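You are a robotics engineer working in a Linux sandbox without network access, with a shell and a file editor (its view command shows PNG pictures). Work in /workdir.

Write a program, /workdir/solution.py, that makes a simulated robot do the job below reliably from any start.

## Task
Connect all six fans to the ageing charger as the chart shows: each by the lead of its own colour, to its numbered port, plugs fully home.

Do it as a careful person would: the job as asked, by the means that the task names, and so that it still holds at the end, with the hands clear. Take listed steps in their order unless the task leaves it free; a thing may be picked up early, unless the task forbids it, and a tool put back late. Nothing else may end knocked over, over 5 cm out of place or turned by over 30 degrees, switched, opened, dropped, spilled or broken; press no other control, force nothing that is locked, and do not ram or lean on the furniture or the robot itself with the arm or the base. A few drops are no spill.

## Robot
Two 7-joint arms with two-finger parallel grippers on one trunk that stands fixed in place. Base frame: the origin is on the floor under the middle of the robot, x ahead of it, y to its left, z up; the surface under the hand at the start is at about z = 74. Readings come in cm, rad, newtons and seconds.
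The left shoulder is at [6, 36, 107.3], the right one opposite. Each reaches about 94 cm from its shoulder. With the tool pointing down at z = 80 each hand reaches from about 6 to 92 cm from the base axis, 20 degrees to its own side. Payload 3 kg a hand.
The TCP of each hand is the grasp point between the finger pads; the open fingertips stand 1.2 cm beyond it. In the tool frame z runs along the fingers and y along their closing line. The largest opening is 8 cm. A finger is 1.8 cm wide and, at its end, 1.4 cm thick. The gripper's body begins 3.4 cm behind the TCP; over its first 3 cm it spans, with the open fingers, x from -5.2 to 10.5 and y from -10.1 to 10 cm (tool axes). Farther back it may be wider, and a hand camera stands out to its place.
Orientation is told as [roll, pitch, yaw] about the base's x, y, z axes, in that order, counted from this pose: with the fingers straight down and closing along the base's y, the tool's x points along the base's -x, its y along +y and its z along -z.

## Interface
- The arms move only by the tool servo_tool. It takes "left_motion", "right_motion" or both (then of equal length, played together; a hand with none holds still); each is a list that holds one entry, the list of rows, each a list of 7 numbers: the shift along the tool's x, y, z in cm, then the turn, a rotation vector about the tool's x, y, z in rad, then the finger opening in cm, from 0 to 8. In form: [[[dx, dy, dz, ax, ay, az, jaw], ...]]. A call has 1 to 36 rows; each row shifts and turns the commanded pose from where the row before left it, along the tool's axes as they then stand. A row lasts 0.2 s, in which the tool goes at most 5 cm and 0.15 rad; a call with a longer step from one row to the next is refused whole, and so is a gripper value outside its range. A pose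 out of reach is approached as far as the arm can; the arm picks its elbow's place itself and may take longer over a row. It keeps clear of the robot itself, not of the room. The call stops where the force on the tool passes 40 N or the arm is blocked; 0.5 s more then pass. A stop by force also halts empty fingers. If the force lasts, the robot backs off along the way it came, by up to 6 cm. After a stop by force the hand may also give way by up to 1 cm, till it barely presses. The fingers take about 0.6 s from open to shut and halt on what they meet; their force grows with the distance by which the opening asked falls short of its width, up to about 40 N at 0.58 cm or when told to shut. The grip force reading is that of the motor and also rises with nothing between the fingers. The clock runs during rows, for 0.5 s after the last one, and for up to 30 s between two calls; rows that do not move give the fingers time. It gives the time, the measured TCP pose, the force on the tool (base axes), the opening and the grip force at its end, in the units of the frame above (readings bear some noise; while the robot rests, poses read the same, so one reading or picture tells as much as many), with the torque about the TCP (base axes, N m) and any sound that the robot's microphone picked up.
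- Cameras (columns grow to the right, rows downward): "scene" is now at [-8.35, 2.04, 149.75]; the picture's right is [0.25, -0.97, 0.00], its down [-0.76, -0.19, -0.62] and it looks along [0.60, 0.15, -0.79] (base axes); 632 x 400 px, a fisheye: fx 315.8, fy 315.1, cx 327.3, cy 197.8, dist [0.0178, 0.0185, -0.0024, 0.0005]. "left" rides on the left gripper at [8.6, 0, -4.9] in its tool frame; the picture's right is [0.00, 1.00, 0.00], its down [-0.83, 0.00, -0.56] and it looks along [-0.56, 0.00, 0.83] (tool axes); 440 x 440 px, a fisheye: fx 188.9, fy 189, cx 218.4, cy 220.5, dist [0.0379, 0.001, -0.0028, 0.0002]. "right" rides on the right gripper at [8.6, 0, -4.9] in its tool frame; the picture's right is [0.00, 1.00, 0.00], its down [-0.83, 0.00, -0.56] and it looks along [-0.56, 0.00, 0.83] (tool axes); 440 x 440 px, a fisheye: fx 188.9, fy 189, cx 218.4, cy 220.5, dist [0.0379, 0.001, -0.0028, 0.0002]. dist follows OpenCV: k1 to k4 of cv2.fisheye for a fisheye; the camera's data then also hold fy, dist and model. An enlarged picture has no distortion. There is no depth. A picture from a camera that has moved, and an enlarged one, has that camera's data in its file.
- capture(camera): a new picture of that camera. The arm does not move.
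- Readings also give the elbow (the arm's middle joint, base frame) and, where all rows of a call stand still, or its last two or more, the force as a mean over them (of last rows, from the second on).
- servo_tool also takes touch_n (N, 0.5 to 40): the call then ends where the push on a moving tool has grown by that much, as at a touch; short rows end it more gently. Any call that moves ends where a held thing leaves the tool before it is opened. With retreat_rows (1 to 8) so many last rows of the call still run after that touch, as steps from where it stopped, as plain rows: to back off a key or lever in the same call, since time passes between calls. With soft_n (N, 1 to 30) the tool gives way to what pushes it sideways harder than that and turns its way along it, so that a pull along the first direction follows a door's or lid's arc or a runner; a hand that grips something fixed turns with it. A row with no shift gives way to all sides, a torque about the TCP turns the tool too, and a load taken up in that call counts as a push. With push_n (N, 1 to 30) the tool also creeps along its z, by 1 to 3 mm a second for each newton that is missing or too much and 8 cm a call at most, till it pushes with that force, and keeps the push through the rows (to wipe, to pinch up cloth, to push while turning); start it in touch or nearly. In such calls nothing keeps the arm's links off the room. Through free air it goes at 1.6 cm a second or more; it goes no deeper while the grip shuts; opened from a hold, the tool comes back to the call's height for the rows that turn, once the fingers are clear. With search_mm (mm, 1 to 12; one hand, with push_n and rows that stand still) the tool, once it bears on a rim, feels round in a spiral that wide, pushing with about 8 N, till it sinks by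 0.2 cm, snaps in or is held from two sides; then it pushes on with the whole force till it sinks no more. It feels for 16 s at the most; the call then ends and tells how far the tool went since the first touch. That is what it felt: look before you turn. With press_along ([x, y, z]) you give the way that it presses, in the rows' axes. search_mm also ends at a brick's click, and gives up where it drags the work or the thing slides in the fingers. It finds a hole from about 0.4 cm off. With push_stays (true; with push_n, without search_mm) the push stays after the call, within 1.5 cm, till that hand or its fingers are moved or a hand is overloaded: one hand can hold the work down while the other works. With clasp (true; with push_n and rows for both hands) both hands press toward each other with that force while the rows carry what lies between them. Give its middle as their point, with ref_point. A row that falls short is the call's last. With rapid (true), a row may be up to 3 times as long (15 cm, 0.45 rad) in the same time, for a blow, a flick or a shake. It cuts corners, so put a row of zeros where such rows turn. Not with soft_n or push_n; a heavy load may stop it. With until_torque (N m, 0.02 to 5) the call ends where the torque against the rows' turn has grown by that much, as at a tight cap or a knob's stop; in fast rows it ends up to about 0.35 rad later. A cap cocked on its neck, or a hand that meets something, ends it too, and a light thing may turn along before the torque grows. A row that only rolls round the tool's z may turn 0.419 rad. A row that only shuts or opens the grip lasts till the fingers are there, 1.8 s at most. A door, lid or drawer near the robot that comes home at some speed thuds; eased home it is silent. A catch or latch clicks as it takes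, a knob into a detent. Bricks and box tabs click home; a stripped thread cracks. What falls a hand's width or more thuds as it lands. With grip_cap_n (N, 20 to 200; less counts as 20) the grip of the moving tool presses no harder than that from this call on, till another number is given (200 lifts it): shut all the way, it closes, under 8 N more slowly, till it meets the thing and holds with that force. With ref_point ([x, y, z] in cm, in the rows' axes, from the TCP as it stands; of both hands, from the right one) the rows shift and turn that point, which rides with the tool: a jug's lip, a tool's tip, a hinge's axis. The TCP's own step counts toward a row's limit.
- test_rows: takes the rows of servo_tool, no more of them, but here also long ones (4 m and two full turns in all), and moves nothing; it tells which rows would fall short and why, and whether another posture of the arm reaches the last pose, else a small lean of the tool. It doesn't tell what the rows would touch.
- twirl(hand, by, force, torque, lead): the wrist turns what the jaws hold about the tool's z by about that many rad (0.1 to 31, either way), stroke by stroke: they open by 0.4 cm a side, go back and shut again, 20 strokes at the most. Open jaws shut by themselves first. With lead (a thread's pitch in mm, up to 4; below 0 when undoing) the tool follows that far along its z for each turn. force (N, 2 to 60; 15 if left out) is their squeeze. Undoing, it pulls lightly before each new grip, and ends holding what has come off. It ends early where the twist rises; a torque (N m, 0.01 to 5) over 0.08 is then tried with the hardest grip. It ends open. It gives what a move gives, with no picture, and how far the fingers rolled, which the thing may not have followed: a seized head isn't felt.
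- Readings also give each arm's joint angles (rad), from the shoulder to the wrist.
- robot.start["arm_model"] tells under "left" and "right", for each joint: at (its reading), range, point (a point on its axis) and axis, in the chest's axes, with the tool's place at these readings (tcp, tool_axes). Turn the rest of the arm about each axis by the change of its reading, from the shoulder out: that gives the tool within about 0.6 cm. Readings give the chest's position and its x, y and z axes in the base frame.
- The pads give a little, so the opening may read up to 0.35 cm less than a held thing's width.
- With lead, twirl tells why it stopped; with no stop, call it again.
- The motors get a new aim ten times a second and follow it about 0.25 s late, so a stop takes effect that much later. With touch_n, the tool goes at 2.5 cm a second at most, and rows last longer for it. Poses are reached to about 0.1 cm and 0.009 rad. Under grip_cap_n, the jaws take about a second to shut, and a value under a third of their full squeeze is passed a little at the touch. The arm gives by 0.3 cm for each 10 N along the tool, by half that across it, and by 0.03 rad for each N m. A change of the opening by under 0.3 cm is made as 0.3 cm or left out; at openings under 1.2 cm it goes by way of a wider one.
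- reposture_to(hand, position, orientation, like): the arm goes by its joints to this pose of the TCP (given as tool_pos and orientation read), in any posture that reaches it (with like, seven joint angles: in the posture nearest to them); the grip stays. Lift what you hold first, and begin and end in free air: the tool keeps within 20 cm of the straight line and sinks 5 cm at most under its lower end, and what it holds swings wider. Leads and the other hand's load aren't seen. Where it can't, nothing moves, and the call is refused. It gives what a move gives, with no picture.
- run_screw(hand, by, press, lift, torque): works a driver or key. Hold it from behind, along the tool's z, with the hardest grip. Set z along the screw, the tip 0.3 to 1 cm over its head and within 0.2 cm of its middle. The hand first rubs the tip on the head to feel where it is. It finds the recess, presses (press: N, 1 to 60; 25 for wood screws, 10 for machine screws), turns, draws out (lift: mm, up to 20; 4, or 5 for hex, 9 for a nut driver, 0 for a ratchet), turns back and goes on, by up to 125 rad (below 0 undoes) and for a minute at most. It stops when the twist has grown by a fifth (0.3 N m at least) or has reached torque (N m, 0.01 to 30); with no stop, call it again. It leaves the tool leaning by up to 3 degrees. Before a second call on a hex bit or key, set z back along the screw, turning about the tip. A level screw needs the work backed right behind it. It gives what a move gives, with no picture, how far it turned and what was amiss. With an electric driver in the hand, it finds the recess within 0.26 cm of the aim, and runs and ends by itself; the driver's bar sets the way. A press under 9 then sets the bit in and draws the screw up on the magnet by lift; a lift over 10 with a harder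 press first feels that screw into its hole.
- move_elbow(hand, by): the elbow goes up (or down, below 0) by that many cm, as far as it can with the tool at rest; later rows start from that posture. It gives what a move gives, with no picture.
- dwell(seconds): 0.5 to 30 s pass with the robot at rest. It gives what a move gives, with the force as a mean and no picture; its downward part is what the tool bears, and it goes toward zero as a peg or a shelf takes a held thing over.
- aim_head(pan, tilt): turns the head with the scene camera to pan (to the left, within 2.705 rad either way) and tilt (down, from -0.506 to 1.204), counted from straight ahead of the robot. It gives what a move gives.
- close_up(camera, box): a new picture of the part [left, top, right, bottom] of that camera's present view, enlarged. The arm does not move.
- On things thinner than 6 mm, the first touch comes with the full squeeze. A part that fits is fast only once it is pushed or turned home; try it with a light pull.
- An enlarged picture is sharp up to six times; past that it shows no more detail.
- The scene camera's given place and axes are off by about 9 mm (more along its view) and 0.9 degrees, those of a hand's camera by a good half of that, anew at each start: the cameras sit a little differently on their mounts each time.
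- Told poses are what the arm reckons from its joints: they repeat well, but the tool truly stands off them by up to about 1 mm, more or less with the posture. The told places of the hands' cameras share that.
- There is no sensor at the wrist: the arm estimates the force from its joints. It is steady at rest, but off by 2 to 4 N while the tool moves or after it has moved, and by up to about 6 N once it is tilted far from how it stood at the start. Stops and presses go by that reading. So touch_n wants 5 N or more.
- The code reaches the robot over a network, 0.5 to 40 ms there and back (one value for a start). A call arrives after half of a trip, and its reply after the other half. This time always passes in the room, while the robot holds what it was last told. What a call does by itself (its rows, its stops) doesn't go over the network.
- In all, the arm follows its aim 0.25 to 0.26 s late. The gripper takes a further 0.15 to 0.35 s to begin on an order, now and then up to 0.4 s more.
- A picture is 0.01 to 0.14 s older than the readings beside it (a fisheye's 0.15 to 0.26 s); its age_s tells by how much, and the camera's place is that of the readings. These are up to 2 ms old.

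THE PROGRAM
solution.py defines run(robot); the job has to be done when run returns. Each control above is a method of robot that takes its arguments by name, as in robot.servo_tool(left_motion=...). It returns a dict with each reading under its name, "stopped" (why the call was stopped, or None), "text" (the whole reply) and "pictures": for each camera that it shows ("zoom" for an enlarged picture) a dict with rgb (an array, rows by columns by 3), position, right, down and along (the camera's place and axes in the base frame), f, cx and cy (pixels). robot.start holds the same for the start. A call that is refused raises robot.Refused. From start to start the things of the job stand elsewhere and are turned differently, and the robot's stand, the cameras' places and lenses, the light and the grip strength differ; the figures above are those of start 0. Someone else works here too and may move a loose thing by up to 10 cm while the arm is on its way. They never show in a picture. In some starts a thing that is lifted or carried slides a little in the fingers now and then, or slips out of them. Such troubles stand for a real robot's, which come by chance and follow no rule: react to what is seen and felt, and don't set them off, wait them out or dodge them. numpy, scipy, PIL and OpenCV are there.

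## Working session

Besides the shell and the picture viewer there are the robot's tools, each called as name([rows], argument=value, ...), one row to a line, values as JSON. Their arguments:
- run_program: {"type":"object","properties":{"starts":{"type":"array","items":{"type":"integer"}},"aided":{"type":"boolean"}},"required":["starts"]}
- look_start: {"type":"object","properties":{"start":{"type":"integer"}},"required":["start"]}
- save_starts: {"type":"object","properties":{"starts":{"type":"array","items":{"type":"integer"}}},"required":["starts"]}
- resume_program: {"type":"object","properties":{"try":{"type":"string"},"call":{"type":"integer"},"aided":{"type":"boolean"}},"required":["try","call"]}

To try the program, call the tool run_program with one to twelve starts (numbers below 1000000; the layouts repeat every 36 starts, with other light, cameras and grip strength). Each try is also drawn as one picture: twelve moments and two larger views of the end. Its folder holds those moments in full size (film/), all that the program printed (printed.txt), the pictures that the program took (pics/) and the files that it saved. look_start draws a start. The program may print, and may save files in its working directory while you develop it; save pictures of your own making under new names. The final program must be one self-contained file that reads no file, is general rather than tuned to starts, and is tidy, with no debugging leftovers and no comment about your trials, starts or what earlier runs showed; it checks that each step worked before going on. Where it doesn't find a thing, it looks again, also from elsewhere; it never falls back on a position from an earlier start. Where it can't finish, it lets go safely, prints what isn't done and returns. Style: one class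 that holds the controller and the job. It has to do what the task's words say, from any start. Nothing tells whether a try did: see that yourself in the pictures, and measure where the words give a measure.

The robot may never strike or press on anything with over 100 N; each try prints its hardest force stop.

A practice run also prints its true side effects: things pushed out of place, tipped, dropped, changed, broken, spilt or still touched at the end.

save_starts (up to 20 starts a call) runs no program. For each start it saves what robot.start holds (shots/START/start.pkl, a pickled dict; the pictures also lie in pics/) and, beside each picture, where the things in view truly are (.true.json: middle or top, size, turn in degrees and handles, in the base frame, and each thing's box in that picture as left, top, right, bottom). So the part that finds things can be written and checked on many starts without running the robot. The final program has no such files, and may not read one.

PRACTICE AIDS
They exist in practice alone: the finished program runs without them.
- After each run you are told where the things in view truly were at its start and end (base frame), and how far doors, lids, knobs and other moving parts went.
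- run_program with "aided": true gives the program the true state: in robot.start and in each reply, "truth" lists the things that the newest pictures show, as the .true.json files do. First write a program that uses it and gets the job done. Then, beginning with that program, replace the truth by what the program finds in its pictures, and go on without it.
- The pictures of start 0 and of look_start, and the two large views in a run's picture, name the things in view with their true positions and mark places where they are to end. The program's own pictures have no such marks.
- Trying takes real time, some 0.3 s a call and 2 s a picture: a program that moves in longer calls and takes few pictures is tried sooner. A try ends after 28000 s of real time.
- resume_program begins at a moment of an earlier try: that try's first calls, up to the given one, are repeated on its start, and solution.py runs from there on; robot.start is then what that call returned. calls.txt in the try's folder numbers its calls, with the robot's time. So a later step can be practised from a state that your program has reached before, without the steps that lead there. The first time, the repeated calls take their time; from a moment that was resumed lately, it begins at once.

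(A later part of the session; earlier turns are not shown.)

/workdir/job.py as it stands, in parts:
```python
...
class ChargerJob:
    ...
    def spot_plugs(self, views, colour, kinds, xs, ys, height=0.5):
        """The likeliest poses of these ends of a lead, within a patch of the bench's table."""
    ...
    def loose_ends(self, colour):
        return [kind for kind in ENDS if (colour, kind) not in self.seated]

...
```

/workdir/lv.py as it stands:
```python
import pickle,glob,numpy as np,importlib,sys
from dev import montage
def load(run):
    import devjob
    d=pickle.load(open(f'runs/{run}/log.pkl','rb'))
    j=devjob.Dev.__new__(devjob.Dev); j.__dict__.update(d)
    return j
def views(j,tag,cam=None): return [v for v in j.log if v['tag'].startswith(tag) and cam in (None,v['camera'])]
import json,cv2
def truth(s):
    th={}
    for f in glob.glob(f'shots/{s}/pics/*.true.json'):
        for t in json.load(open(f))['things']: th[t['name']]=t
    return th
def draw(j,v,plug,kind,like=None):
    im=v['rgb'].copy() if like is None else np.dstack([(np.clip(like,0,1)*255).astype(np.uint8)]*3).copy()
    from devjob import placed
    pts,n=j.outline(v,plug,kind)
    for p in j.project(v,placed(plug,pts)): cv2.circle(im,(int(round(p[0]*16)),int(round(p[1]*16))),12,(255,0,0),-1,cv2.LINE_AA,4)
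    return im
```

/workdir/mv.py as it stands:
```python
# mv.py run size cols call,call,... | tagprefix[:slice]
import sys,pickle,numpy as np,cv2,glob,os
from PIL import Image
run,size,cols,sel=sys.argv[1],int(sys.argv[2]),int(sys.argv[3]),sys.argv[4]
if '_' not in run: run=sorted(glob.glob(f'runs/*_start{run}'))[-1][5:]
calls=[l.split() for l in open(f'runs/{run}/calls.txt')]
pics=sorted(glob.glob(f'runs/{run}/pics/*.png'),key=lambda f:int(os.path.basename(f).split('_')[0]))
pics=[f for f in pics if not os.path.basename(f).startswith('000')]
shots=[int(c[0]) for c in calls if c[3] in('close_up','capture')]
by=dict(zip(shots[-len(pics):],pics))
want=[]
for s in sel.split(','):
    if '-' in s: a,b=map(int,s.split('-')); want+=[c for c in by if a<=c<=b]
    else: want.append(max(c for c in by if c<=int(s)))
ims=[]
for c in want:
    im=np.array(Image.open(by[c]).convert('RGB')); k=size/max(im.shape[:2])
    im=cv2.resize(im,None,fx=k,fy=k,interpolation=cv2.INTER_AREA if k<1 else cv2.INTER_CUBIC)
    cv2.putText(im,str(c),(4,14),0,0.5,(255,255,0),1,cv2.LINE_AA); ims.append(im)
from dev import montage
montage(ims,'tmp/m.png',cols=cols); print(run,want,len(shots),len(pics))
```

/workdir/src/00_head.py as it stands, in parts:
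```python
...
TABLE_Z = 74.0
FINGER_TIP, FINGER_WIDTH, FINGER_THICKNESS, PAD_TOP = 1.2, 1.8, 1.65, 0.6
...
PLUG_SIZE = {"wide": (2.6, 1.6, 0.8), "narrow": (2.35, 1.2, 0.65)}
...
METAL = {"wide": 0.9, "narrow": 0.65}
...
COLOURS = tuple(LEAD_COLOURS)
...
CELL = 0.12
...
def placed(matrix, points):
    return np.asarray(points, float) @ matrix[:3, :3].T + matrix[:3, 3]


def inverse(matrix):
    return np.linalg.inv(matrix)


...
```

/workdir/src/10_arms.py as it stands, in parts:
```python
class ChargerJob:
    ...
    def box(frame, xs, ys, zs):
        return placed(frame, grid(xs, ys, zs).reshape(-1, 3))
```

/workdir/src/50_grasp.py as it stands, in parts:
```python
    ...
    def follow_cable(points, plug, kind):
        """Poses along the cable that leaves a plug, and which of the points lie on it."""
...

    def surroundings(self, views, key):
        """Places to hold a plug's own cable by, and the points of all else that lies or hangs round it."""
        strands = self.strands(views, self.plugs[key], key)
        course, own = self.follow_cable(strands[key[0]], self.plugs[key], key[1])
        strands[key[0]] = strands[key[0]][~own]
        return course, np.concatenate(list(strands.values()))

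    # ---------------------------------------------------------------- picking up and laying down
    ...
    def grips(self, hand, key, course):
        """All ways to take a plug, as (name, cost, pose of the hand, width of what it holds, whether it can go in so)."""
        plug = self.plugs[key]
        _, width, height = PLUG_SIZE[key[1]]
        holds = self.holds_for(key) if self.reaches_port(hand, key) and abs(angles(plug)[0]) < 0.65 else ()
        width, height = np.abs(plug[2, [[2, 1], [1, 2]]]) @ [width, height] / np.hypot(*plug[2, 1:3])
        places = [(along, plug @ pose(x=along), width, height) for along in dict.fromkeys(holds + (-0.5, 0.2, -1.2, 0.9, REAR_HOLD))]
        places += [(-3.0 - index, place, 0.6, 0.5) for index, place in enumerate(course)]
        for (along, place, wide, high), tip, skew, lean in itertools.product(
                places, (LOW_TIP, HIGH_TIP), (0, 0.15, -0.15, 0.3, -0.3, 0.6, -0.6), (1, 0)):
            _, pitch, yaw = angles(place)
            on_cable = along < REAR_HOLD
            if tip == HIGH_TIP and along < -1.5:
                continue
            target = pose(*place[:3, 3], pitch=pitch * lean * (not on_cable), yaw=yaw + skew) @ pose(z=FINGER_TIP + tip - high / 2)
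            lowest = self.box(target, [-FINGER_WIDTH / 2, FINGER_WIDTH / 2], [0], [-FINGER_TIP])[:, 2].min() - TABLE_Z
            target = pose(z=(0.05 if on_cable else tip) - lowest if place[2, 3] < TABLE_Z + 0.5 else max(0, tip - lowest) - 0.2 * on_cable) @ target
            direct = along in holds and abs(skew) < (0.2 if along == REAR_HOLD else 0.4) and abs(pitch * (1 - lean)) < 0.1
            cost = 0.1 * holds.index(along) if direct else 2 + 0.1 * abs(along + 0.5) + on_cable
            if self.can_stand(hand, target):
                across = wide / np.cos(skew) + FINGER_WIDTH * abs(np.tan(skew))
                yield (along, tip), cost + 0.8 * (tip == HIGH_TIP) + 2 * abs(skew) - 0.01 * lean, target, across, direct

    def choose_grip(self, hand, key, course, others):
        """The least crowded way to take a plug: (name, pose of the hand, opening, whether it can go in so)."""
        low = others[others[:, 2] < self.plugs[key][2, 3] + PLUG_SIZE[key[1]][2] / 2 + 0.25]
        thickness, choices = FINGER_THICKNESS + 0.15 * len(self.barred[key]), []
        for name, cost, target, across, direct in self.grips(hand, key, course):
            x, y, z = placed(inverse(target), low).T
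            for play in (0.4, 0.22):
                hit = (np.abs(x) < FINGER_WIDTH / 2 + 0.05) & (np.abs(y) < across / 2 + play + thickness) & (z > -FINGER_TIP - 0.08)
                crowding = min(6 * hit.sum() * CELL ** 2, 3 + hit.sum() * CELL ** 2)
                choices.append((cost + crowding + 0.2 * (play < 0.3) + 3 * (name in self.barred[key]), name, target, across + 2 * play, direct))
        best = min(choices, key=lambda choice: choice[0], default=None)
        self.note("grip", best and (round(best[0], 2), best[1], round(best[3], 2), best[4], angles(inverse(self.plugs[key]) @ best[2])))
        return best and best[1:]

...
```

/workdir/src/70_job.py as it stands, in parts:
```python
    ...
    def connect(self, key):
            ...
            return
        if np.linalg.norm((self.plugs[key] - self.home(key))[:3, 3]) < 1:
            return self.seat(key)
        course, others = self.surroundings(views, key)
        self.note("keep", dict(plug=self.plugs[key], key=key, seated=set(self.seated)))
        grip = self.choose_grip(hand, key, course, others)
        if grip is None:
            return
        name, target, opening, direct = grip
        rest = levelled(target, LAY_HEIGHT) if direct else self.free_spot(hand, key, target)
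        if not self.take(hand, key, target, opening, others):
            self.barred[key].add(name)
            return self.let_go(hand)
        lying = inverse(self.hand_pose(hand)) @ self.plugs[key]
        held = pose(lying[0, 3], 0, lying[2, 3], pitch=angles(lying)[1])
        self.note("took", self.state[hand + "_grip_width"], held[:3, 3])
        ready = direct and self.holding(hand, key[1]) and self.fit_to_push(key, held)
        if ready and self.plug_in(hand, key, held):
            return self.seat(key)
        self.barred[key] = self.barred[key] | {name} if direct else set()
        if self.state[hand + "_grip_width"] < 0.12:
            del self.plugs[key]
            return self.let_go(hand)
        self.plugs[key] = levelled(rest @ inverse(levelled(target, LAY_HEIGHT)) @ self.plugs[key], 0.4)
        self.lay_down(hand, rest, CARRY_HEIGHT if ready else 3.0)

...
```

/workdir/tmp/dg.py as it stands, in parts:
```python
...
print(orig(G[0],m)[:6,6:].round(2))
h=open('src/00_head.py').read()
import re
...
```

```bash
cd /workdir; python3 brief.py 3 13 6 9 | cut -c1-330; for s in 3 13 6 9; do grep "=====" runs/026_start$s/notes.txt | awk '{printf "%.0f/%.0f ", $(NF-1), $NF}'; echo; done
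```

```text
## 026_start3
#52 pink W 139.39 124.5 R s0.98 @-16.6 -21.8 0.5 rpy -0.0 0.1 -0.5 | g 0.3 -0.3 0.1 w1.51 | h s1.00 0.23 -0.85 rp 0.01 -0.02 [#70 stop row 13 touch 27] | p -0.01 ok
#142 blue N 139.39 125.59
#280 blue W 139.39 123.3 R s1.00 @-9.0 26.3 0.4 rpy -0.0 0.0 -0.2 | g -0.0 -1.8 0.1 entry 1.0 -0.0 w1.51 | h s1.00 1.66 -0.85 rp -0.00 -0.04 [#304 stop row 13 touch 27] | p -0.08 ok [press whiw 0.07] [#339 stop row 11 touch 27] [press grew 0.03] [#347 stop row 11 touch 27] [press yelw 0.02]
## 026_start13
#75 white N 123.81 139.59
#120 pink N 139.69 118.79
#143 pink W 139.71 124.03 R s1.00 @-12.6 -21.8 0.4 rpy -0.1 0.0 -0.2 | g 0.2 -1.8 0.1 [#154 stop row 6 ( touch 7] down -0.04 -0.01 0.20 w1.48 | h s1.00 1.90 -1.02 rp -0.00 -0.01 | p 0.13 ok
#165 white N 139.71 119.59 R s0.94 @-9.7 -15.5 0.4 rpy -0.0 0.1 -0.2 | g 0.8 -0.1 0.1 entry -0.0 -1.0 [#181 stop row 4 ( touch 7] down -0.03 0.00 0.63
#184 white N 139.71 127.19 R s0.94 @-9.7 -15.4 0.5 rpy -0.0 0.1 -0.2 | g 0.9 -0.4 0.1 skew-0.1 entry 0.5 -1.0 [#201 stop row 5 ( touch 7] down -0.07 0.03 0.57
#204 white N 139.71 127.5 R s0.95 @-9.8 -15.3 0.5 rpy -0.0 0.1 -0.2 | g 1.2 -0.8 0.4 entry 1.0 -1.0 [#220 stop row 4 ( touch 7] down 0.01 0.02 0.31
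#224 yellow W 139.71 127.72 R s1.00 @-12.4 13.9 0.4 rpy -0.0 0.0 0.2 | g 2.8 -0.5 0.4 INDIRECT anchor -27 22 18 w1.48 | lay -15.8 3.4 -1.0 [#240 stop row 10 touch 7]
#336 white N 121.7 138.91 R s0.96 @-9.8 -15.2 0.5 rpy -0.0 0.1 -0.2 | g 1.3 -0.4 0.4 entry 0.5 -1.0 [#353 stop row 4 ( touch 7] down -0.02 0.03 0.29
#357 white N 139.6 127.1 R s0.96 @-9.8 -15.2 0.5 rpy -0.0 0.1 -0.2 | g 1.2 -0.1 0.4 entry 0.5 -1.0 [#373 stop row 4 ( touch 7] down 0.01 0.04 0.28
#377 white W 139.6 126.9 L s0.73 @-11.2 -13.4 0.4 rpy 0.0 0.0 0.3 | g 1.8 -1.8 0.1 entry -1.0 -2.5 [#395 stop row 5 ( touch 7] down 0.04 -0.03 0.49
#398 white W 119.0 138.9 L s0.76 @-11.2 -13.4 0.4 rpy 0.0 0.0 0.3 | g 4.1 -3.0 0.1 INDIRECT skew-0.1 anchor -16 -14 4 entry -0.5 -2.0 w0.26 | lay -13.2 -6.3 1.1
#421 white W 123.91 138.9 L s0.76 @-11.9 -3.1 0.4 rpy 0.0 -0.0 1.1 | g 2.9 0.9 0.4 INDIRECT anchor -22 -20 18 entry 0.5 -0.0 down 0.05 -0.04 0.25 w1.48 | lay -16.2 1.3 1.2 [#443 stop row 9 ( touch 7]
#446 white W 128.79 138.9 L s0.89 @-16.5 0.5 0.4 rpy -0.0 0.0 1.2 | g -0.0 -1.8 0.1 w1.51 | h s0.94 1.91 -0.80 rp -0.00 0.00 + | p 0.16 ok
#469 white N 120.39 138.9 R s0.83 @-10.8 -4.9 0.4 rpy -0.9 -0.0 0.5 | g 2.0 -0.5 0.1 INDIRECT anchor -24 -13 18 tangled entry 1.0 1.5 [#488 stop row 5 ( touch 7] down 0.12 -0.15 0.60
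#491 white N 139.69 125.99 R s0.82 @-10.4 -5.2 0.4 rpy -0.1 0.0 0.7 | g -0.0 -0.8 0.1 entry 0.5 0.5 w1.09 | h s1.00 0.68 -0.93 rp 0.00 -0.04 | p 0.15 ok [press bluw 0.02] [press yelw 0.10] [press pinw 0.15]
## 026_start6
#177 white W 131.31 139.71 L s0.89 @-12.2 -12.2 0.5 rpy -0.1 0.1 -0.3 | g 2.0 -1.8 0.1 w1.52 | h s0.85 1.86 -1.03 rp -0.01 0.05 + | p -0.06 ok
#242 blue W 126.2 139.69 L s0.94 @-5.7 22.0 0.4 rpy 0.0 0.0 0.1 | g 2.8 -0.5 0.4 INDIRECT anchor -24 24 18 entry 0.0 1.5 w1.48 | lay -7.5 25.7 0.1 [#264 stop row 9 ( touch 7]
#289 pink W 131.22 139.7 R s0.99 @-5.4 -26.3 0.4 rpy 0.0 0.0 -0.3 | g 3.2 -1.2 0.4 INDIRECT skew0.1 anchor -24 -24 18 entry -0.0 0.0 w1.48 | lay -9.0 -31.7 -0.4 [#312 stop row 10 touch 7]
#315 pink W 139.59 136.09 R s0.86 @-7.5 -32.0 0.4 rpy -0.1 -0.0 -0.4 | g -0.0 -1.8 0.1 entry -2.0 0.0 w1.52 | h s1.00 1.84 -0.86 rp 0.00 -0.00 | p 0.08 ok [press whiw 0.15] [press purw 0.02] [press yelw 0.03]
## 026_start9
#281 blue W 126.49 139.7 L s1.00 @-4.6 25.5 0.4 rpy 0.0 0.0 0.1 | g 3.2 -1.2 0.4 INDIRECT skew-0.1 anchor -23 24 18 entry 0.0 -0.0 w1.47 | lay -9.0 31.9 0.3 [#303 stop row 10 touch 7]
#306 blue W 132.28 139.7 L s0.86 @-7.7 32.3 0.4 rpy 0.0 -0.0 0.4 | g -0.0 -1.8 0.1 entry -2.0 0.0 w0.42 | lay -9.3 31.6 0.4 [#326 stop row 10 touch 7]
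#329 blue W 132.41 139.7 L s0.90 @-7.1 32.5 0.3 rpy 0.0 -0.0 0.4 | g 2.1 -1.2 0.1 INDIRECT anchor -21 44 18 entry 0.5 2.5 w1.50 | lay -9.0 27.5 -0.6
#354 blue W 132.28 139.7 L s0.95 @-7.3 25.9 0.4 rpy -0.0 0.0 0.5 | g -0.0 -1.8 0.1 entry 0.0 -0.5 w1.50 | h s1.00 1.83 -0.90 rp -0.01 -0.00 | p 0.05 ok [press grew 0.05] [press whiw 0.03] [press pinw 0.05]
139/135 139/124 139/122 139/125 139/124 139/126 124/140 122/140 120/140 139/124 139/112 139/119 139/123 
134/140 125/140 124/140 140/126 140/121 140/119 140/132 140/124 140/120 140/127 140/128 140/128 140/125 122/139 121/139 119/139 122/139 140/127 140/127 119/139 124/139 129/139 120/139 140/126 
140/139 140/133 140/132 134/140 133/140 129/140 132/140 131/140 131/140 122/140 126/140 136/140 131/140 140/136 
140/135 140/127 140/124 140/121 140/122 140/126 128/140 128/140 125/140 127/140 126/140 126/140 132/140 132/140 132/140 
```

View /workdir/runs/026_start13/film.png

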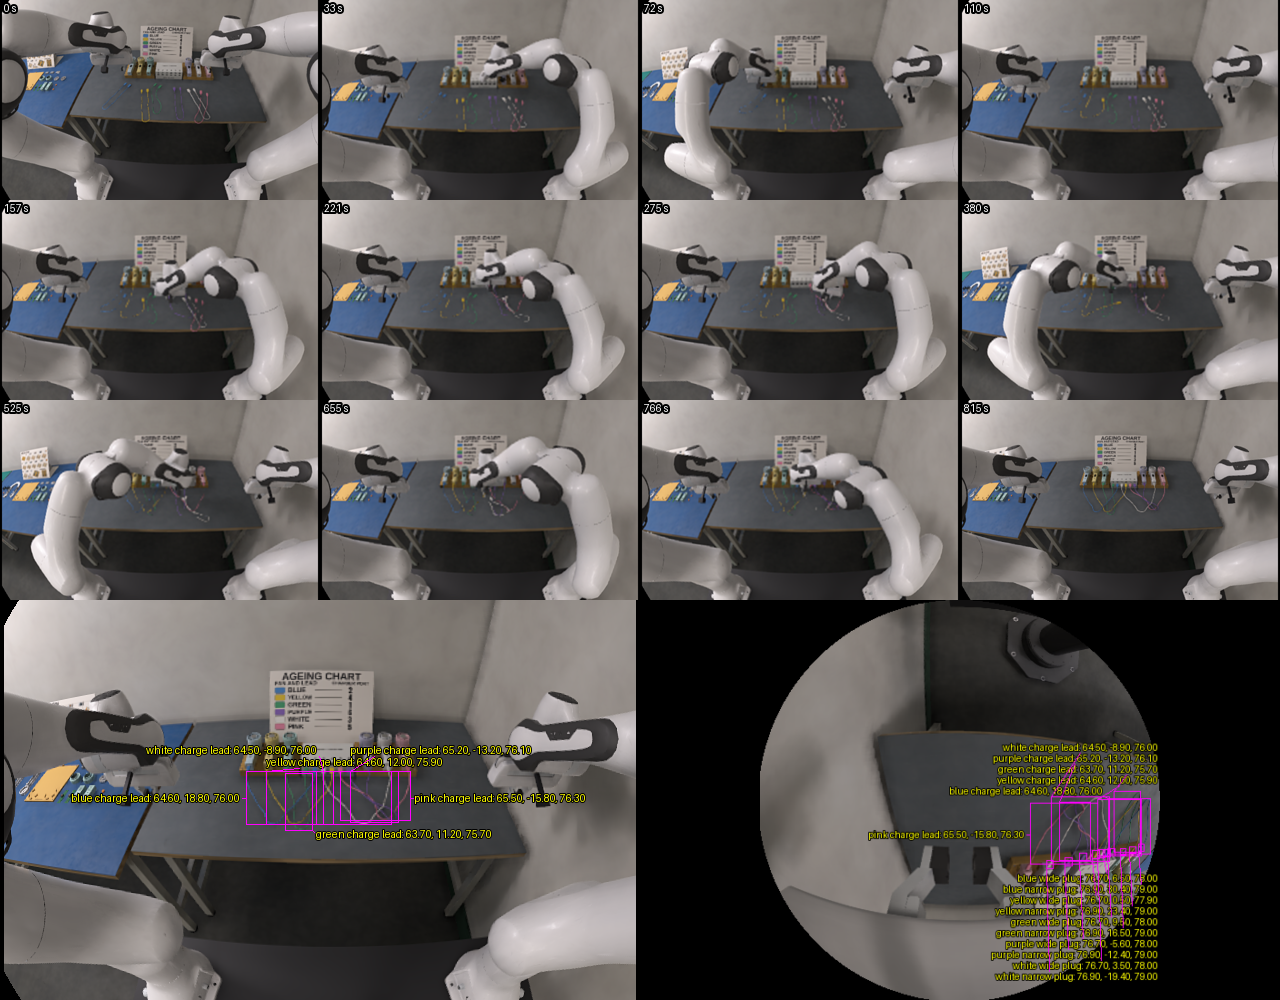

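```bash
cd /workdir && grep -n -A12 "#165 =====" runs/026_start13/notes.txt | cut -c1-200; cat tmp/g2.py; PYTHONPATH=$PYTHONPATH:. python3 tmp/g2.py 026_start13 173; ls -la tmp/*.png | tail -4
```

```text
74:230 #165 ===== ('white', 'narrow') 139.71 119.59
75-239 #173 inspect ('white', 'narrow') right 0.935 [ -9.708 -15.537   0.445] [-0.046  0.081 -0.187]
76-239 #173 grip (np.float64(0.81), (-0.1, 0.12), np.float64(2.03), np.True_, array([ 0.046,  0.   , -0.   ]))
77-239 #173 entry [-0. -1.]
78-249 #181 stopped stopped in row 4 ( touch 7
79-249 #181 down [0.072 0.022 0.089] [-0.033  0.001  0.631]
80-253 #184 ===== ('white', 'narrow') 139.71 127.19
81-261 #192 inspect ('white', 'narrow') right 0.935 [ -9.72  -15.432   0.472] [-0.014  0.076 -0.21 ]
82-261 #192 grip (np.float64(0.91), (-0.4, 0.12), np.float64(2.29), np.True_, array([ 0.025,  0.003, -0.15 ]))
83-261 #192 entry [ 0.5 -1. ]
84-273 #201 stopped stopped in row 5 ( touch 7
85-273 #201 down [ 0.071  0.    -0.005] [-0.068  0.033  0.572]
86-276 #204 ===== ('white', 'narrow') 139.71 127.5
from lv import *
from devjob import *
import sys,time
run=sys.argv[1]; calls=[int(c) for c in sys.argv[2].split(',')]
if '_' not in run: run=sorted(glob.glob(f'runs/*_start{run}'))[-1][5:]
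j=load(run); j.note=lambda *a:print(*a)
if not hasattr(j,'shoulders'): j.shoulders={'left':np.array([6,36,107.3]),'right':np.array([6,-36,107.3])}
j.barred=collections.defaultdict(set)
top=[];bot=[];S=380
for n,c in enumerate(calls):
    i=[k for k,v in enumerate(j.log) if v['call']==c][0]
    vs=j.log[i-2:i+1]; key=vs[2].get('key') or tuple(vs[2]['tag'].split()[:2]); j.bench=vs[0]['bench']; j.seated=vs[2].get('seated',set())
    for v in vs: j.read_table(v)
    if 'plug' in vs[2]: plug=vs[2]['plug']
    else:
        mid=j.on_plane(vs[0],np.array(vs[0]['rgb'].shape[1::-1])/2,j.bench[:3,3],j.bench[:3,2])
        j.plugs[key]=pose(*mid); j.spot_near(vs[0],key,7.5); plug,sh=j.fit_lying(vs,j.plugs[key],key)
    j.plugs[key]=plug
    t=time.time(); course,others=j.surroundings(vs,key); t1=time.time()
    g=j.choose_grip(vs[0]['camera'],key,course,others); print(c,key,'time',round(t1-t,2),round(time.time()-t1,2))
    lev=pose(*plug[:2,3],TABLE_Z,yaw=angles(plug)[2]); o=placed(inverse(lev),others)
    im=np.full((S,S,3),255,np.uint8); k=S/13.5
    P=lambda q:(int((q[1]+6.75)*k),int((q[0]+8.5)*k))
    cm=cv2.applyColorMap(np.arange(256,dtype=np.uint8)[None],cv2.COLORMAP_TURBO)[0,:,::-1]
    for q in o[np.argsort(o[:,2])]: cv2.circle(im,P(q),2,tuple(int(x) for x in cm[int(np.clip(q[2]/5*255,0,255))]),-1)
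    for z in range(6): cv2.putText(im,str(z),(5+z*14,S-5),0,.5,tuple(int(x) for x in cm[int(z/5*255)]),2)
    def rect(T,xs,ys,col):
        p=placed(inverse(lev)@T,[[xs[0],ys[0],0],[xs[1],ys[0],0],[xs[1],ys[1],0],[xs[0],ys[1],0]]); cv2.polylines(im,[np.array([P(q) for q in p])],True,col,1)
    L,W,H=PLUG_SIZE[key[1]]; rect(plug,(-L/2,L/2),(-W/2,W/2),(0,0,0))
    for p in course: cv2.drawMarker(im,P(placed(inverse(lev),p[:3,3])),(0,0,0),0,8)
    if g:
        name,target,op,direct=g
        rect(target,(-.9,.9),(op/2,op/2+1.4),(255,0,255)); rect(target,(-.9,.9),(-op/2,-op/2-1.4),(255,0,255))
        over=pose(z=max(0.5, plug[2,3]+H/2 + FINGER_TIP + 0.2 - target[2, 3])) @ target
        e=j.way_in(over,op,others)
        if e is not None: rect(e,(-.9,.9),(-1.4,1.4),(0,160,0))
        cv2.putText(im,f"{c} {name} {direct}",(4,14),0,.45,(0,0,0),1)
    near=(np.abs(o[:,0]+1)<2)&(np.abs(o[:,1])<3)
    if near.any(): print('  heights near',np.percentile(o[near,2],[5,25,50,75,95]))
    r=vs[0]['rgb']; q=S/max(r.shape[:2]); top.append(cv2.resize(r,None,fx=q,fy=q)); bot.append(im)
montage(top+bot,'tmp/m.png',cols=len(calls))
grip (np.float64(0.81), (-0.1, 0.12), np.float64(2.03), np.True_, array([ 0.046,  0.   , -0.   ]))
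173 ('white', 'narrow') time 0.15 0.12
  heights near [-0.22  0.02  0.5   2.1   3.3 ]
-rw-r--r-- 1 agent agent 181058 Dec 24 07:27 tmp/m.png
-rw-r--r-- 1 agent agent 796299 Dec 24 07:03 tmp/m1.png
```

```bash
cd /workdir && PYTHONPATH=$PYTHONPATH:. python3 tmp/g2.py 026_start13 173,212,344; cp tmp/m.png tmp/m1.png; python3 mv.py 026_start13 420 3 169,171,173; sed -n '166,184p' runs/026_start13/calls.txt
```

```text
grip (np.float64(0.81), (-0.1, 0.12), np.float64(2.03), np.True_, array([ 0.046,  0.   , -0.   ]))
173 ('white', 'narrow') time 0.13 0.12
  heights near [-0.22  0.02  0.5   2.1   3.3 ]
grip (np.float64(1.07), (-0.1, 0.12), np.float64(2.64), np.True_, array([ 0.065, -0.05 , -0.303]))
212 ('white', 'narrow') time 0.12 0.13
  heights near [-0.22  0.1   0.5   2.02  3.14]
026_start13 [169, 171, 173] 140 140
166 231.9 s servo_tool
167 232.0 s close_up
168 233.9 s servo_tool
169 233.9 s close_up
170 236.1 s servo_tool
171 236.2 s close_up
172 238.6 s servo_tool
173 238.6 s close_up
174 240.6 s servo_tool
175 242.1 s servo_tool
176 243.2 s servo_tool
177 244.3 s servo_tool
178 245.3 s servo_tool
179 246.4 s servo_tool
180 247.5 s servo_tool
181 248.8 s servo_tool
182 250.0 s servo_tool
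183 251.5 s servo_tool
184 252.8 s servo_toolTraceback (most recent call last):
  File "/workdir/tmp/g2.py", line 11, in <module>
    i=[k for k,v in enumerate(j.log) if v['call']==c][0]
      ~~~~~~~~~~~~~~~~~~~~~~~~~~~~~~~~~~~~~~~~~~~~~~~^^^
IndexError: list index out of range
```

View /workdir/tmp/m1.png

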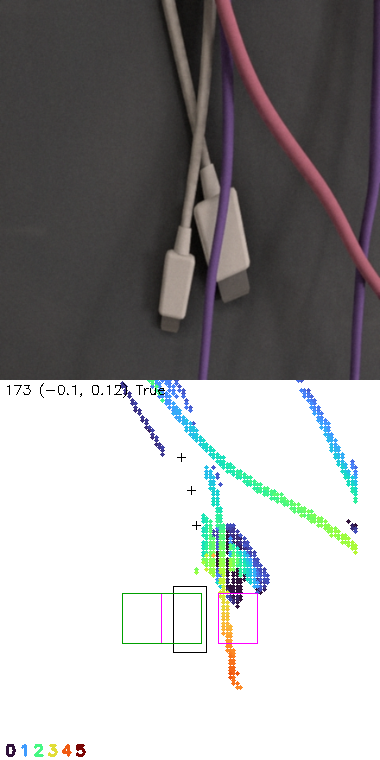

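View /workdir/tmp/m.png

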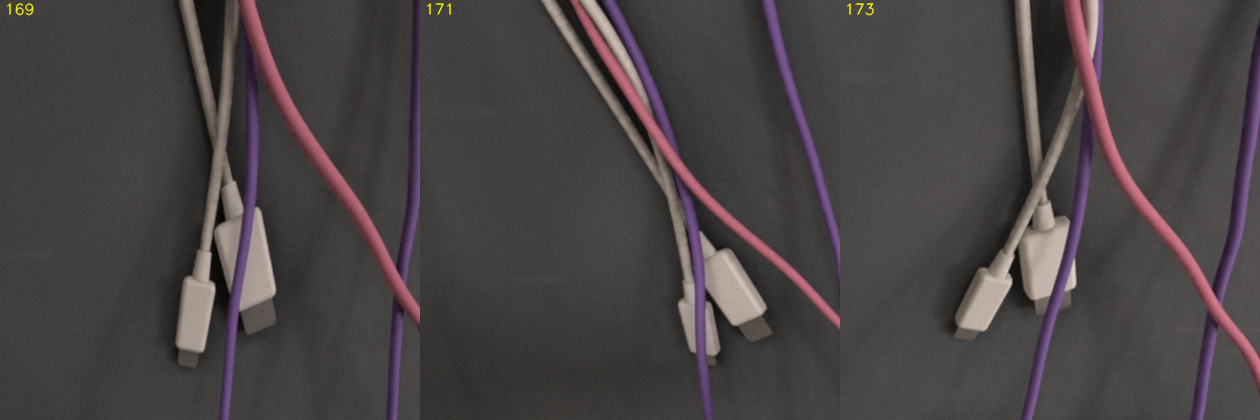

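```bash
cd /workdir && python3 - <<'E'
s=open('src/50_grasp.py').read()
s=s.replace('''    def surroundings(self, views, key):
        """Places to hold a plug's own cable by, and the points of all else that lies or hangs round it."""
        strands = self.strands(views, self.plugs[key], key)
        course, own = self.follow_cable(strands[key[0]], self.plugs[key], key[1])
        strands[key[0]] = strands[key[0]][~own]
        return course, np.concatenate(list(strands.values()))
''','''    def other_plugs(self, view, key):
        """Points on the loose plugs round a plug, with their metal, which looks much like the table."""
        middle, span, points = placed(inverse(self.bench), self.plugs[key][:3, 3]), np.arange(-7, 7, 0.15), []
        for colour in filter(self.loose_ends, COLOURS):
            for (_, kind), plug in self.spot_plugs([view], colour, self.loose_ends(colour), middle[0] + span, middle[1] + span).items():
                length, width, height = np.array(PLUG_SIZE[kind]) / 2
                if colour != key[0] or np.linalg.norm((plug - self.plugs[key])[:2, 3]) > 1.1:
                    points.append(self.box(plug, np.arange(-length, length + METAL[kind], CELL), np.arange(-width, width, CELL), [height - 0.3]))
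        return points

    def surroundings(self, views, key):
        """Places to hold a plug's own cable by, and the points of all else that lies or hangs round it."""
        strands = self.strands(views, self.plugs[key], key)
        course, own = self.follow_cable(strands[key[0]], self.plugs[key], key[1])
        strands[key[0]] = strands[key[0]][~own]
        return course, np.concatenate([*strands.values(), *self.other_plugs(views[0], key)])
''')
s=s.replace('''yield (along, tip), cost + 0.8''','''yield along, cost + 0.8''')
s=s.replace('''"""All ways to take a plug, as (name, cost, pose of the hand, width of what it holds, whether it can go in so)."""''','''"""All ways to take a plug: (place along it, cost, pose of the hand, width of what it holds, whether it can go in so)."""''')
s=s.replace('''"""The least crowded way to take a plug: (name, pose of the hand, opening, whether it can go in so)."""''','''"""The least crowded way to take a plug: (place along it, pose of the hand, opening, whether it can go in so)."""''')
s=s.replace('''        for name, cost, target, across, direct in self.grips(hand, key, course):
            x, y, z = placed(inverse(target), low).T
''','''        for along, cost, target, across, direct in self.grips(hand, key, course):
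            cost += sum(np.interp(abs(along - failed), [0.3, 1.2], [3, 0]) for failed in self.barred[key])
            x, y, z = placed(inverse(target), low).T
''')
s=s.replace('''0.2 * (play < 0.3) + 3 * (name in self.barred[key]), name, target''','''0.2 * (play < 0.3), along, target''')
s=s.replace('''(round(best[0], 2), best[1], round(best[3], 2), best[4], angles''','''(round(best[0], 2), float(best[1]), round(best[2][2, 3] - TABLE_Z - FINGER_TIP, 2), round(best[3], 2), best[4], angles''')
open('src/50_grasp.py','w').write(s)
s=open('src/70_job.py').read()
s=s.replace("name, target, opening, direct = grip","along, target, opening, direct = grip")
s=s.replace("self.barred[key].add(name)","self.barred[key].append(along)")
s=s.replace("self.barred[key] = self.barred[key] | {name} if direct else set()","self.barred[key] = self.barred[key] + [along] if direct else []")
open('src/70_job.py','w').write(s)
s=open('src/00_head.py').read()
s=s.replace("collections.defaultdict(set)","collections.defaultdict(list)")
open('src/00_head.py','w').write(s)
E
sed -i 's/defaultdict(set)/defaultdict(list)/' tmp/g2.py; ./build.sh t3.py; grep -n "inspect" runs/026_start13/notes.txt | grep white | cut -c1-60;  PYTHONPATH=$PYTHONPATH:. python3 tmp/g2.py 026_start13 173,212,385
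```

```text
75:239 #173 inspect ('white', 'narrow') right 0.935 [ -9.708
81:261 #192 inspect ('white', 'narrow') right 0.935 [ -9.72 
87:285 #212 inspect ('white', 'narrow') right 0.948 [ -9.754
138:474 #345 inspect ('white', 'narrow') right 0.961 [ -9.78
144:498 #365 inspect ('white', 'narrow') right 0.961 [ -9.79
150:527 #386 inspect ('white', 'wide') left 0.733 [-11.239 -
156:551 #406 inspect ('white', 'wide') left 0.76 [-11.226 -1
164:583 #429 inspect ('white', 'wide') left 0.757 [-11.942  
173:617 #454 inspect ('white', 'wide') left 0.889 [-16.458  
183:657 #478 inspect ('white', 'narrow') right 0.835 [-10.81
190:683 #499 inspect ('white', 'narrow') right 0.82 [-10.435
grip (np.float64(2.7), 0.9, np.float64(0.12), np.float64(2.31), False, array([ 0.058, -0.073, -0.154]))
173 ('white', 'narrow') time 0.37 0.12
  heights near [-0.14   0.48   0.598  0.598  2.74 ]
grip (np.float64(3.26), 0.2, np.float64(0.18), np.float64(3.52), False, array([ 0.077,  0.038, -0.598]))
212 ('white', 'narrow') time 0.33 0.14
  heights near [-0.14   0.5    0.598  0.74   2.772]Traceback (most recent call last):
  File "/workdir/tmp/g2.py", line 11, in <module>
    i=[k for k,v in enumerate(j.log) if v['call']==c][0]
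      ~~~~~~~~~~~~~~~~~~~~~~~~~~~~~~~~~~~~~~~~~~~~~~~^^^
IndexError: list index out of range
```

run_program(starts=[10,11,12,14,16,17])

```text
start 10: the program ran to its end; ended at 832 s after 606 calls; force stops 1, the hardest at 43 N; side effects: none; picture: runs/027_start10/film.png
truly, at the start (base frame, cm): blue charge lead middle [45.5, 21.7, 74.2]; blue wide plug middle [57.1, 13.9, 74.4], turned -116.0 degrees; blue narrow plug middle [58.8, 17.5, 74.4], turned -116.0 degrees; yellow charge lead middle [43.0, 8.3, 74.2]; yellow wide plug middle [56.7, 5.7, 74.4], turned -92.0 degrees; yellow narrow plug middle [56.8, 9.7, 74.4], turned -92.0 degrees; green charge lead middle [44.1, -1.9, 74.3]; green wide plug middle [58.2, -2.3, 74.4], turned -86.0 degrees; green narrow plug middle [57.3, 1.4, 74.4], turned -74.0 degrees; purple charge lead middle [45.0, -8.1, 74.2]; purple wide plug middle [58.2, -9.9, 74.4], turned -93.0 degrees; purple narrow plug middle [57.9, -13.7, 74.4], turned -101.0 degrees; white charge lead middle [44.2, -27.1, 74.2]; white wide plug middle [55.1, -18.4, 74.4], turned -60.0 degrees; white narrow plug middle [57.1, -21.8, 74.4], turned -60.0 degrees; pink charge lead middle [45.5, -41.6, 74.2]
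truly, at the end (base frame, cm): blue charge lead middle [49.7, 9.0, 75.9]; blue wide plug middle [61.8, -3.5, 78.0], turned -90.0 degrees; blue narrow plug middle [61.9, 20.4, 78.9], turned -90.0 degrees; yellow charge lead middle [49.6, 2.0, 76.0]; yellow wide plug middle [61.7, -9.6, 78.0], turned -88.0 degrees; yellow narrow plug middle [61.9, 13.4, 79.0], turned -90.0 degrees; green charge lead middle [49.7, -0.8, 75.8]; green wide plug middle [61.7, -0.6, 77.9], turned -89.0 degrees; green narrow plug middle [61.9, 6.5, 79.0], turned -90.0 degrees; purple charge lead middle [50.3, -13.9, 75.7]; purple wide plug middle [61.7, -15.5, 77.9], turned -90.0 degrees; purple narrow plug middle [61.9, -22.5, 79.0], turned -90.0 degrees; white charge lead middle [49.7, -18.1, 75.8]; white wide plug middle [61.7, -6.5, 78.0], turned -89.0 degrees; white narrow plug middle [61.9, -29.5, 79.0], turned -90.0 degrees; pink charge lead middle [52.7, -24.5, 77.1]
A step broke off: AttributeError("'set' object has no attribute 'append'")
All six fans are connected as the chart shows.
seated 12 attempts 25 real 886

start 11: the program ran to its end; ended at 963 s after 689 calls; force stops 0; side effects: none; picture: runs/027_start11/film.png
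truly, at the start (base frame, cm): blue charge lead middle [40.9, 30.3, 74.2]; blue wide plug middle [53.5, 24.4, 74.4], turned -107.0 degrees; blue narrow plug middle [54.6, 28.3, 74.4], turned -107.0 degrees; yellow charge lead middle [45.6, 21.6, 74.3]; yellow wide plug middle [58.6, 18.7, 74.4], turned -103.0 degrees; yellow narrow plug middle [59.5, 22.6, 74.4], turned -103.0 degrees; green charge lead middle [44.4, 13.1, 74.2]; green wide plug middle [57.2, 7.6, 74.4], turned -105.0 degrees; green narrow plug middle [58.2, 11.4, 74.4], turned -105.0 degrees; purple charge lead middle [48.5, -1.9, 74.2]; purple wide plug middle [62.4, -0.7, 74.4], turned -93.0 degrees; purple narrow plug middle [62.0, -4.6, 74.4], turned -95.0 degrees; white charge lead middle [46.1, -7.1, 74.3]; white wide plug middle [59.4, -11.7, 74.4], turned -116.0 degrees; white narrow plug middle [57.3, -15.2, 74.4], turned -118.0 degrees; pink charge lead middle [41.2, -28.1, 74.2]
truly, at the end (base frame, cm): blue charge lead middle [54.6, 18.5, 76.3]; blue wide plug middle [66.7, 6.5, 78.0], turned -90.0 degrees; blue narrow plug middle [66.9, 30.4, 79.0], turned -90.0 degrees; yellow charge lead middle [54.3, 13.4, 75.5]; yellow wide plug middle [61.3, -0.4, 74.5], turned -119.0 degrees; yellow narrow plug middle [66.9, 23.5, 79.0], turned -90.0 degrees; green charge lead middle [53.4, 12.7, 76.0]; green wide plug middle [66.7, 9.5, 78.0], turned -92.0 degrees; green narrow plug middle [66.9, 16.4, 79.0], turned -89.0 degrees; purple charge lead middle [55.1, -7.1, 75.6]; purple wide plug middle [66.7, -5.5, 77.9], turned -89.0 degrees; purple narrow plug middle [66.9, -12.5, 79.0], turned -90.0 degrees; white charge lead middle [54.8, -7.6, 75.6]; white wide plug middle [66.7,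 3.5, 77.9], turned -91.0 degrees; white narrow plug middle [66.9, -19.5, 79.0], turned -90.0 degrees; pink charge lead middle [54.7, -14.7, 76.1]
Not done: the yellow lead is not fully home in the charger.
seated 11 attempts 23 real 1096

start 12: the program ran to its end; ended at 870 s after 621 calls; force stops 2, the hardest at 41 N; side effects: none; picture: runs/027_start12/film.png
truly, at the start (base frame, cm): blue charge lead middle [42.9, 23.6, 74.3]; blue wide plug middle [56.9, 25.1, 74.4], turned -75.0 degrees; blue narrow plug middle [55.4, 29.1, 74.4], turned -81.0 degrees; yellow charge lead middle [44.1, 23.3, 74.2]; yellow wide plug middle [54.8, 14.1, 74.4], turned -121.0 degrees; yellow narrow plug middle [56.7, 17.7, 74.4], turned -122.0 degrees; green charge lead middle [46.1, 4.9, 74.2]; green wide plug middle [60.0, 4.5, 74.4], turned -83.0 degrees; green narrow plug middle [59.5, 8.5, 74.4], turned -83.0 degrees; purple charge lead middle [49.8, -7.7, 74.2]; purple wide plug middle [63.2, -4.2, 74.4], turned -84.0 degrees; purple narrow plug middle [63.6, -8.2, 74.4], turned -84.0 degrees; white charge lead middle [48.0, -22.5, 74.3]; white wide plug middle [59.4, -14.5, 74.4], turned -68.0 degrees; white narrow plug middle [61.0, -17.8, 74.4], turned -69.0 degrees; pink charge lead middle [46.6, -20.9, 74.3]
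truly, at the end (base frame, cm): blue charge lead middle [54.7, 18.3, 76.0]; blue wide plug middle [66.7, 6.5, 77.9], turned -91.0 degrees; blue narrow plug middle [66.9, 30.5, 79.0], turned -90.0 degrees; yellow charge lead middle [55.1, 11.2, 75.9]; yellow wide plug middle [66.7, 0.5, 77.9], turned -91.0 degrees; yellow narrow plug middle [66.9, 23.3, 79.0], turned -88.0 degrees; green charge lead middle [53.8, 10.6, 75.7]; green wide plug middle [66.7, 9.5, 78.1], turned -90.0 degrees; green narrow plug middle [66.8, 16.4, 79.0], turned -89.0 degrees; purple charge lead middle [53.6, -10.5, 75.8]; purple wide plug middle [66.7, -5.5, 78.0], turned -90.0 degrees; purple narrow plug middle [66.9, -12.5, 79.0], turned -90.0 degrees; white charge lead middle [54.6, -10.1, 76.2]; white wide plug middle [66.8, 3.5, 78.0], turned -90.0 degrees; white narrow plug middle [66.9, -19.6, 79.0], turned -90.0 degrees; pink charge lead middle [54.6, -14.4, 76.2]
All six fans are connected as the chart shows.
seated 12 attempts 21 real 990

start 14: the program ran to its end; ended at 931 s after 673 calls; force stops 1, the hardest at 42 N; side effects: none; picture: runs/027_start14/film.png
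truly, at the start (base frame, cm): blue charge lead middle [43.3, 11.6, 74.2]; blue wide plug middle [57.0, 8.7, 74.4], turned -94.0 degrees; blue narrow plug middle [57.2, 12.7, 74.4], turned -94.0 degrees; yellow charge lead middle [46.1, -1.3, 74.2]; yellow wide plug middle [59.9, 0.5, 74.4], turned -75.0 degrees; yellow narrow plug middle [58.8, 4.4, 74.4], turned -74.0 degrees; green charge lead middle [48.3, -8.2, 74.3]; green wide plug middle [61.6, -12.1, 74.4], turned -98.0 degrees; green narrow plug middle [62.1, -8.1, 74.4], turned -98.0 degrees; purple charge lead middle [46.5, -20.0, 74.2]; purple wide plug middle [60.3, -18.1, 74.4], turned -91.0 degrees; purple narrow plug middle [60.3, -22.1, 74.4], turned -91.0 degrees; white charge lead middle [44.5, -30.5, 74.3]; white wide plug middle [57.7, -25.9, 74.4], turned -83.0 degrees; white narrow plug middle [58.3, -29.7, 74.4], turned -78.0 degrees; pink charge lead middle [51.1, -29.5, 74.3]
truly, at the end (base frame, cm): blue charge lead middle [55.0, 1.5, 76.1]; blue wide plug middle [66.7, -8.5, 78.0], turned -89.0 degrees; blue narrow plug middle [66.9, 15.5, 79.0], turned -90.0 degrees; yellow charge lead middle [54.8, -0.9, 76.1]; yellow wide plug middle [66.8, -14.5, 78.0], turned -90.0 degrees; yellow narrow plug middle [66.9, 8.5, 79.0], turned -90.0 degrees; green charge lead middle [59.6, -8.9, 75.8]; green wide plug middle [66.7, -5.5, 78.0], turned -90.0 degrees; green narrow plug middle [66.2, 4.3, 74.4], turned -47.0 degrees; purple charge lead middle [53.6, -25.9, 75.7]; purple wide plug middle [66.7, -20.5, 78.0], turned -88.0 degrees; purple narrow plug middle [66.9, -27.6, 79.0], turned -90.0 degrees; white charge lead middle [54.7, -22.0, 75.7]; white wide plug middle [66.6, -11.3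, 77.9], turned -95.0 degrees; white narrow plug middle [66.9, -34.5, 79.0], turned -90.0 degrees; pink charge lead middle [54.7, -29.7, 76.3]
A step broke off: TypeError("unsupported operand type(s) for +: 'set' and 'list'")
Not done: the green lead is not fully home in its fan.
seated 11 attempts 23 real 1116

start 16: the program ran to its end; ended at 756 s after 560 calls; force stops 0; side effects: none; picture: runs/027_start16/film.png
truly, at the start (base frame, cm): blue charge lead middle [47.5, 18.4, 74.2]; blue wide plug middle [61.3, 16.6, 74.4], turned -89.0 degrees; blue narrow plug middle [61.2, 20.6, 74.4], turned -89.0 degrees; yellow charge lead middle [47.7, -0.3, 74.3]; yellow wide plug middle [61.2, 3.1, 74.4], turned -70.0 degrees; yellow narrow plug middle [59.6, 6.8, 74.4], turned -68.0 degrees; green charge lead middle [46.5, 0.2, 74.3]; green wide plug middle [58.8, -6.3, 74.4], turned -109.0 degrees; green narrow plug middle [60.0, -2.8, 74.4], turned -107.0 degrees; purple charge lead middle [45.0, -12.3, 74.2]; purple wide plug middle [58.9, -14.1, 74.4], turned -106.0 degrees; purple narrow plug middle [57.7, -17.9, 74.4], turned -106.0 degrees; white charge lead middle [46.4, -26.0, 74.2]; white wide plug middle [60.1, -23.6, 74.4], turned -88.0 degrees; white narrow plug middle [60.2, -27.6, 74.4], turned -88.0 degrees; pink charge lead middle [48.0, -43.4, 74.2]
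truly, at the end (base frame, cm): blue charge lead middle [54.6, 8.7, 76.2]; blue wide plug middle [66.7, -3.5, 78.0], turned -92.0 degrees; blue narrow plug middle [66.9, 20.5, 79.0], turned -90.0 degrees; yellow charge lead middle [54.6, 1.9, 76.0]; yellow wide plug middle [66.7, -9.5, 78.0], turned -92.0 degrees; yellow narrow plug middle [66.9, 13.5, 79.0], turned -90.0 degrees; green charge lead middle [54.3, 2.1, 75.7]; green wide plug middle [66.7, -0.5, 77.9], turned -90.0 degrees; green narrow plug middle [66.9, 6.5, 79.0], turned -90.0 degrees; purple charge lead middle [53.8, -20.5, 75.5]; purple wide plug middle [66.7, -15.6, 78.0], turned -87.0 degrees; purple narrow plug middle [66.9, -22.6, 79.0], turned -90.0 degrees; white charge lead middle [54.5, -18.1, 76.1]; white wide plug middle [66.7, -6.5, 78.0], turned -90.0 degrees; white narrow plug middle [66.9, -29.5, 79.0], turned -90.0 degrees; pink charge lead middle [54.7, -24.8, 76.1]
All six fans are connected as the chart shows.
seated 12 attempts 20 real 822

start 17: the program ran to its end; ended at 1216 s after 886 calls; force stops 0; side effects: none; picture: runs/027_start17/film.png
truly, at the start (base frame, cm): blue charge lead middle [37.3, 18.9, 74.1]; blue wide plug middle [50.7, 22.6, 74.4], turned -66.0 degrees; blue narrow plug middle [49.1, 26.3, 74.4], turned -66.0 degrees; yellow charge lead middle [46.6, 16.9, 74.2]; yellow wide plug middle [60.3, 19.8, 74.4], turned -70.0 degrees; yellow narrow plug middle [58.9, 23.5, 74.4], turned -70.0 degrees; green charge lead middle [48.9, 7.4, 74.2]; green wide plug middle [62.0, 2.6, 74.4], turned -102.0 degrees; green narrow plug middle [62.8, 6.6, 74.4], turned -102.0 degrees; purple charge lead middle [48.8, -7.0, 74.2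]; purple wide plug middle [61.9, -2.1, 74.4], turned -78.0 degrees; purple narrow plug middle [62.7, -6.0, 74.4], turned -80.0 degrees; white charge lead middle [49.1, -5.9, 74.3]; white wide plug middle [61.1, -12.8, 74.4], turned -125.0 degrees; white narrow plug middle [58.8, -16.0, 74.4], turned -125.0 degrees; pink charge lead middle [45.0, -19.5, 74.2]
truly, at the end (base frame, cm): blue charge lead middle [54.5, 18.8, 76.3]; blue wide plug middle [66.7, 6.5, 78.0], turned -91.0 degrees; blue narrow plug middle [66.9, 30.4, 79.0], turned -90.0 degrees; yellow charge lead middle [51.4, 19.8, 75.2]; yellow wide plug middle [61.3, 20.3, 74.4], turned -62.0 degrees; yellow narrow plug middle [66.9, 23.4, 79.0], turned -90.0 degrees; green charge lead middle [53.5, 13.9, 75.7]; green wide plug middle [66.7, 9.5, 77.9], turned -90.0 degrees; green narrow plug middle [66.9, 16.4, 79.0], turned -90.0 degrees; purple charge lead middle [54.0, -8.6, 75.5]; purple wide plug middle [66.7, -5.6, 77.9], turned -87.0 degrees; purple narrow plug middle [66.8, -12.4, 79.0], turned -91.0 degrees; white charge lead middle [56.1, -10.8, 76.3]; white wide plug middle [66.7, 3.5, 78.0], turned -90.0 degrees; white narrow plug middle [66.9, -19.5, 79.0], turned -90.0 degrees; pink charge lead middle [54.3, -16.3, 75.9]
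A step broke off: AttributeError("'set' object has no attribute 'append'")
A step broke off: AttributeError("'set' object has no attribute 'append'")
Not done: the yellow lead is not fully home in the charger.
Not done: the pink lead is not fully home in the charger.
seated 10 attempts 43 real 1414
```

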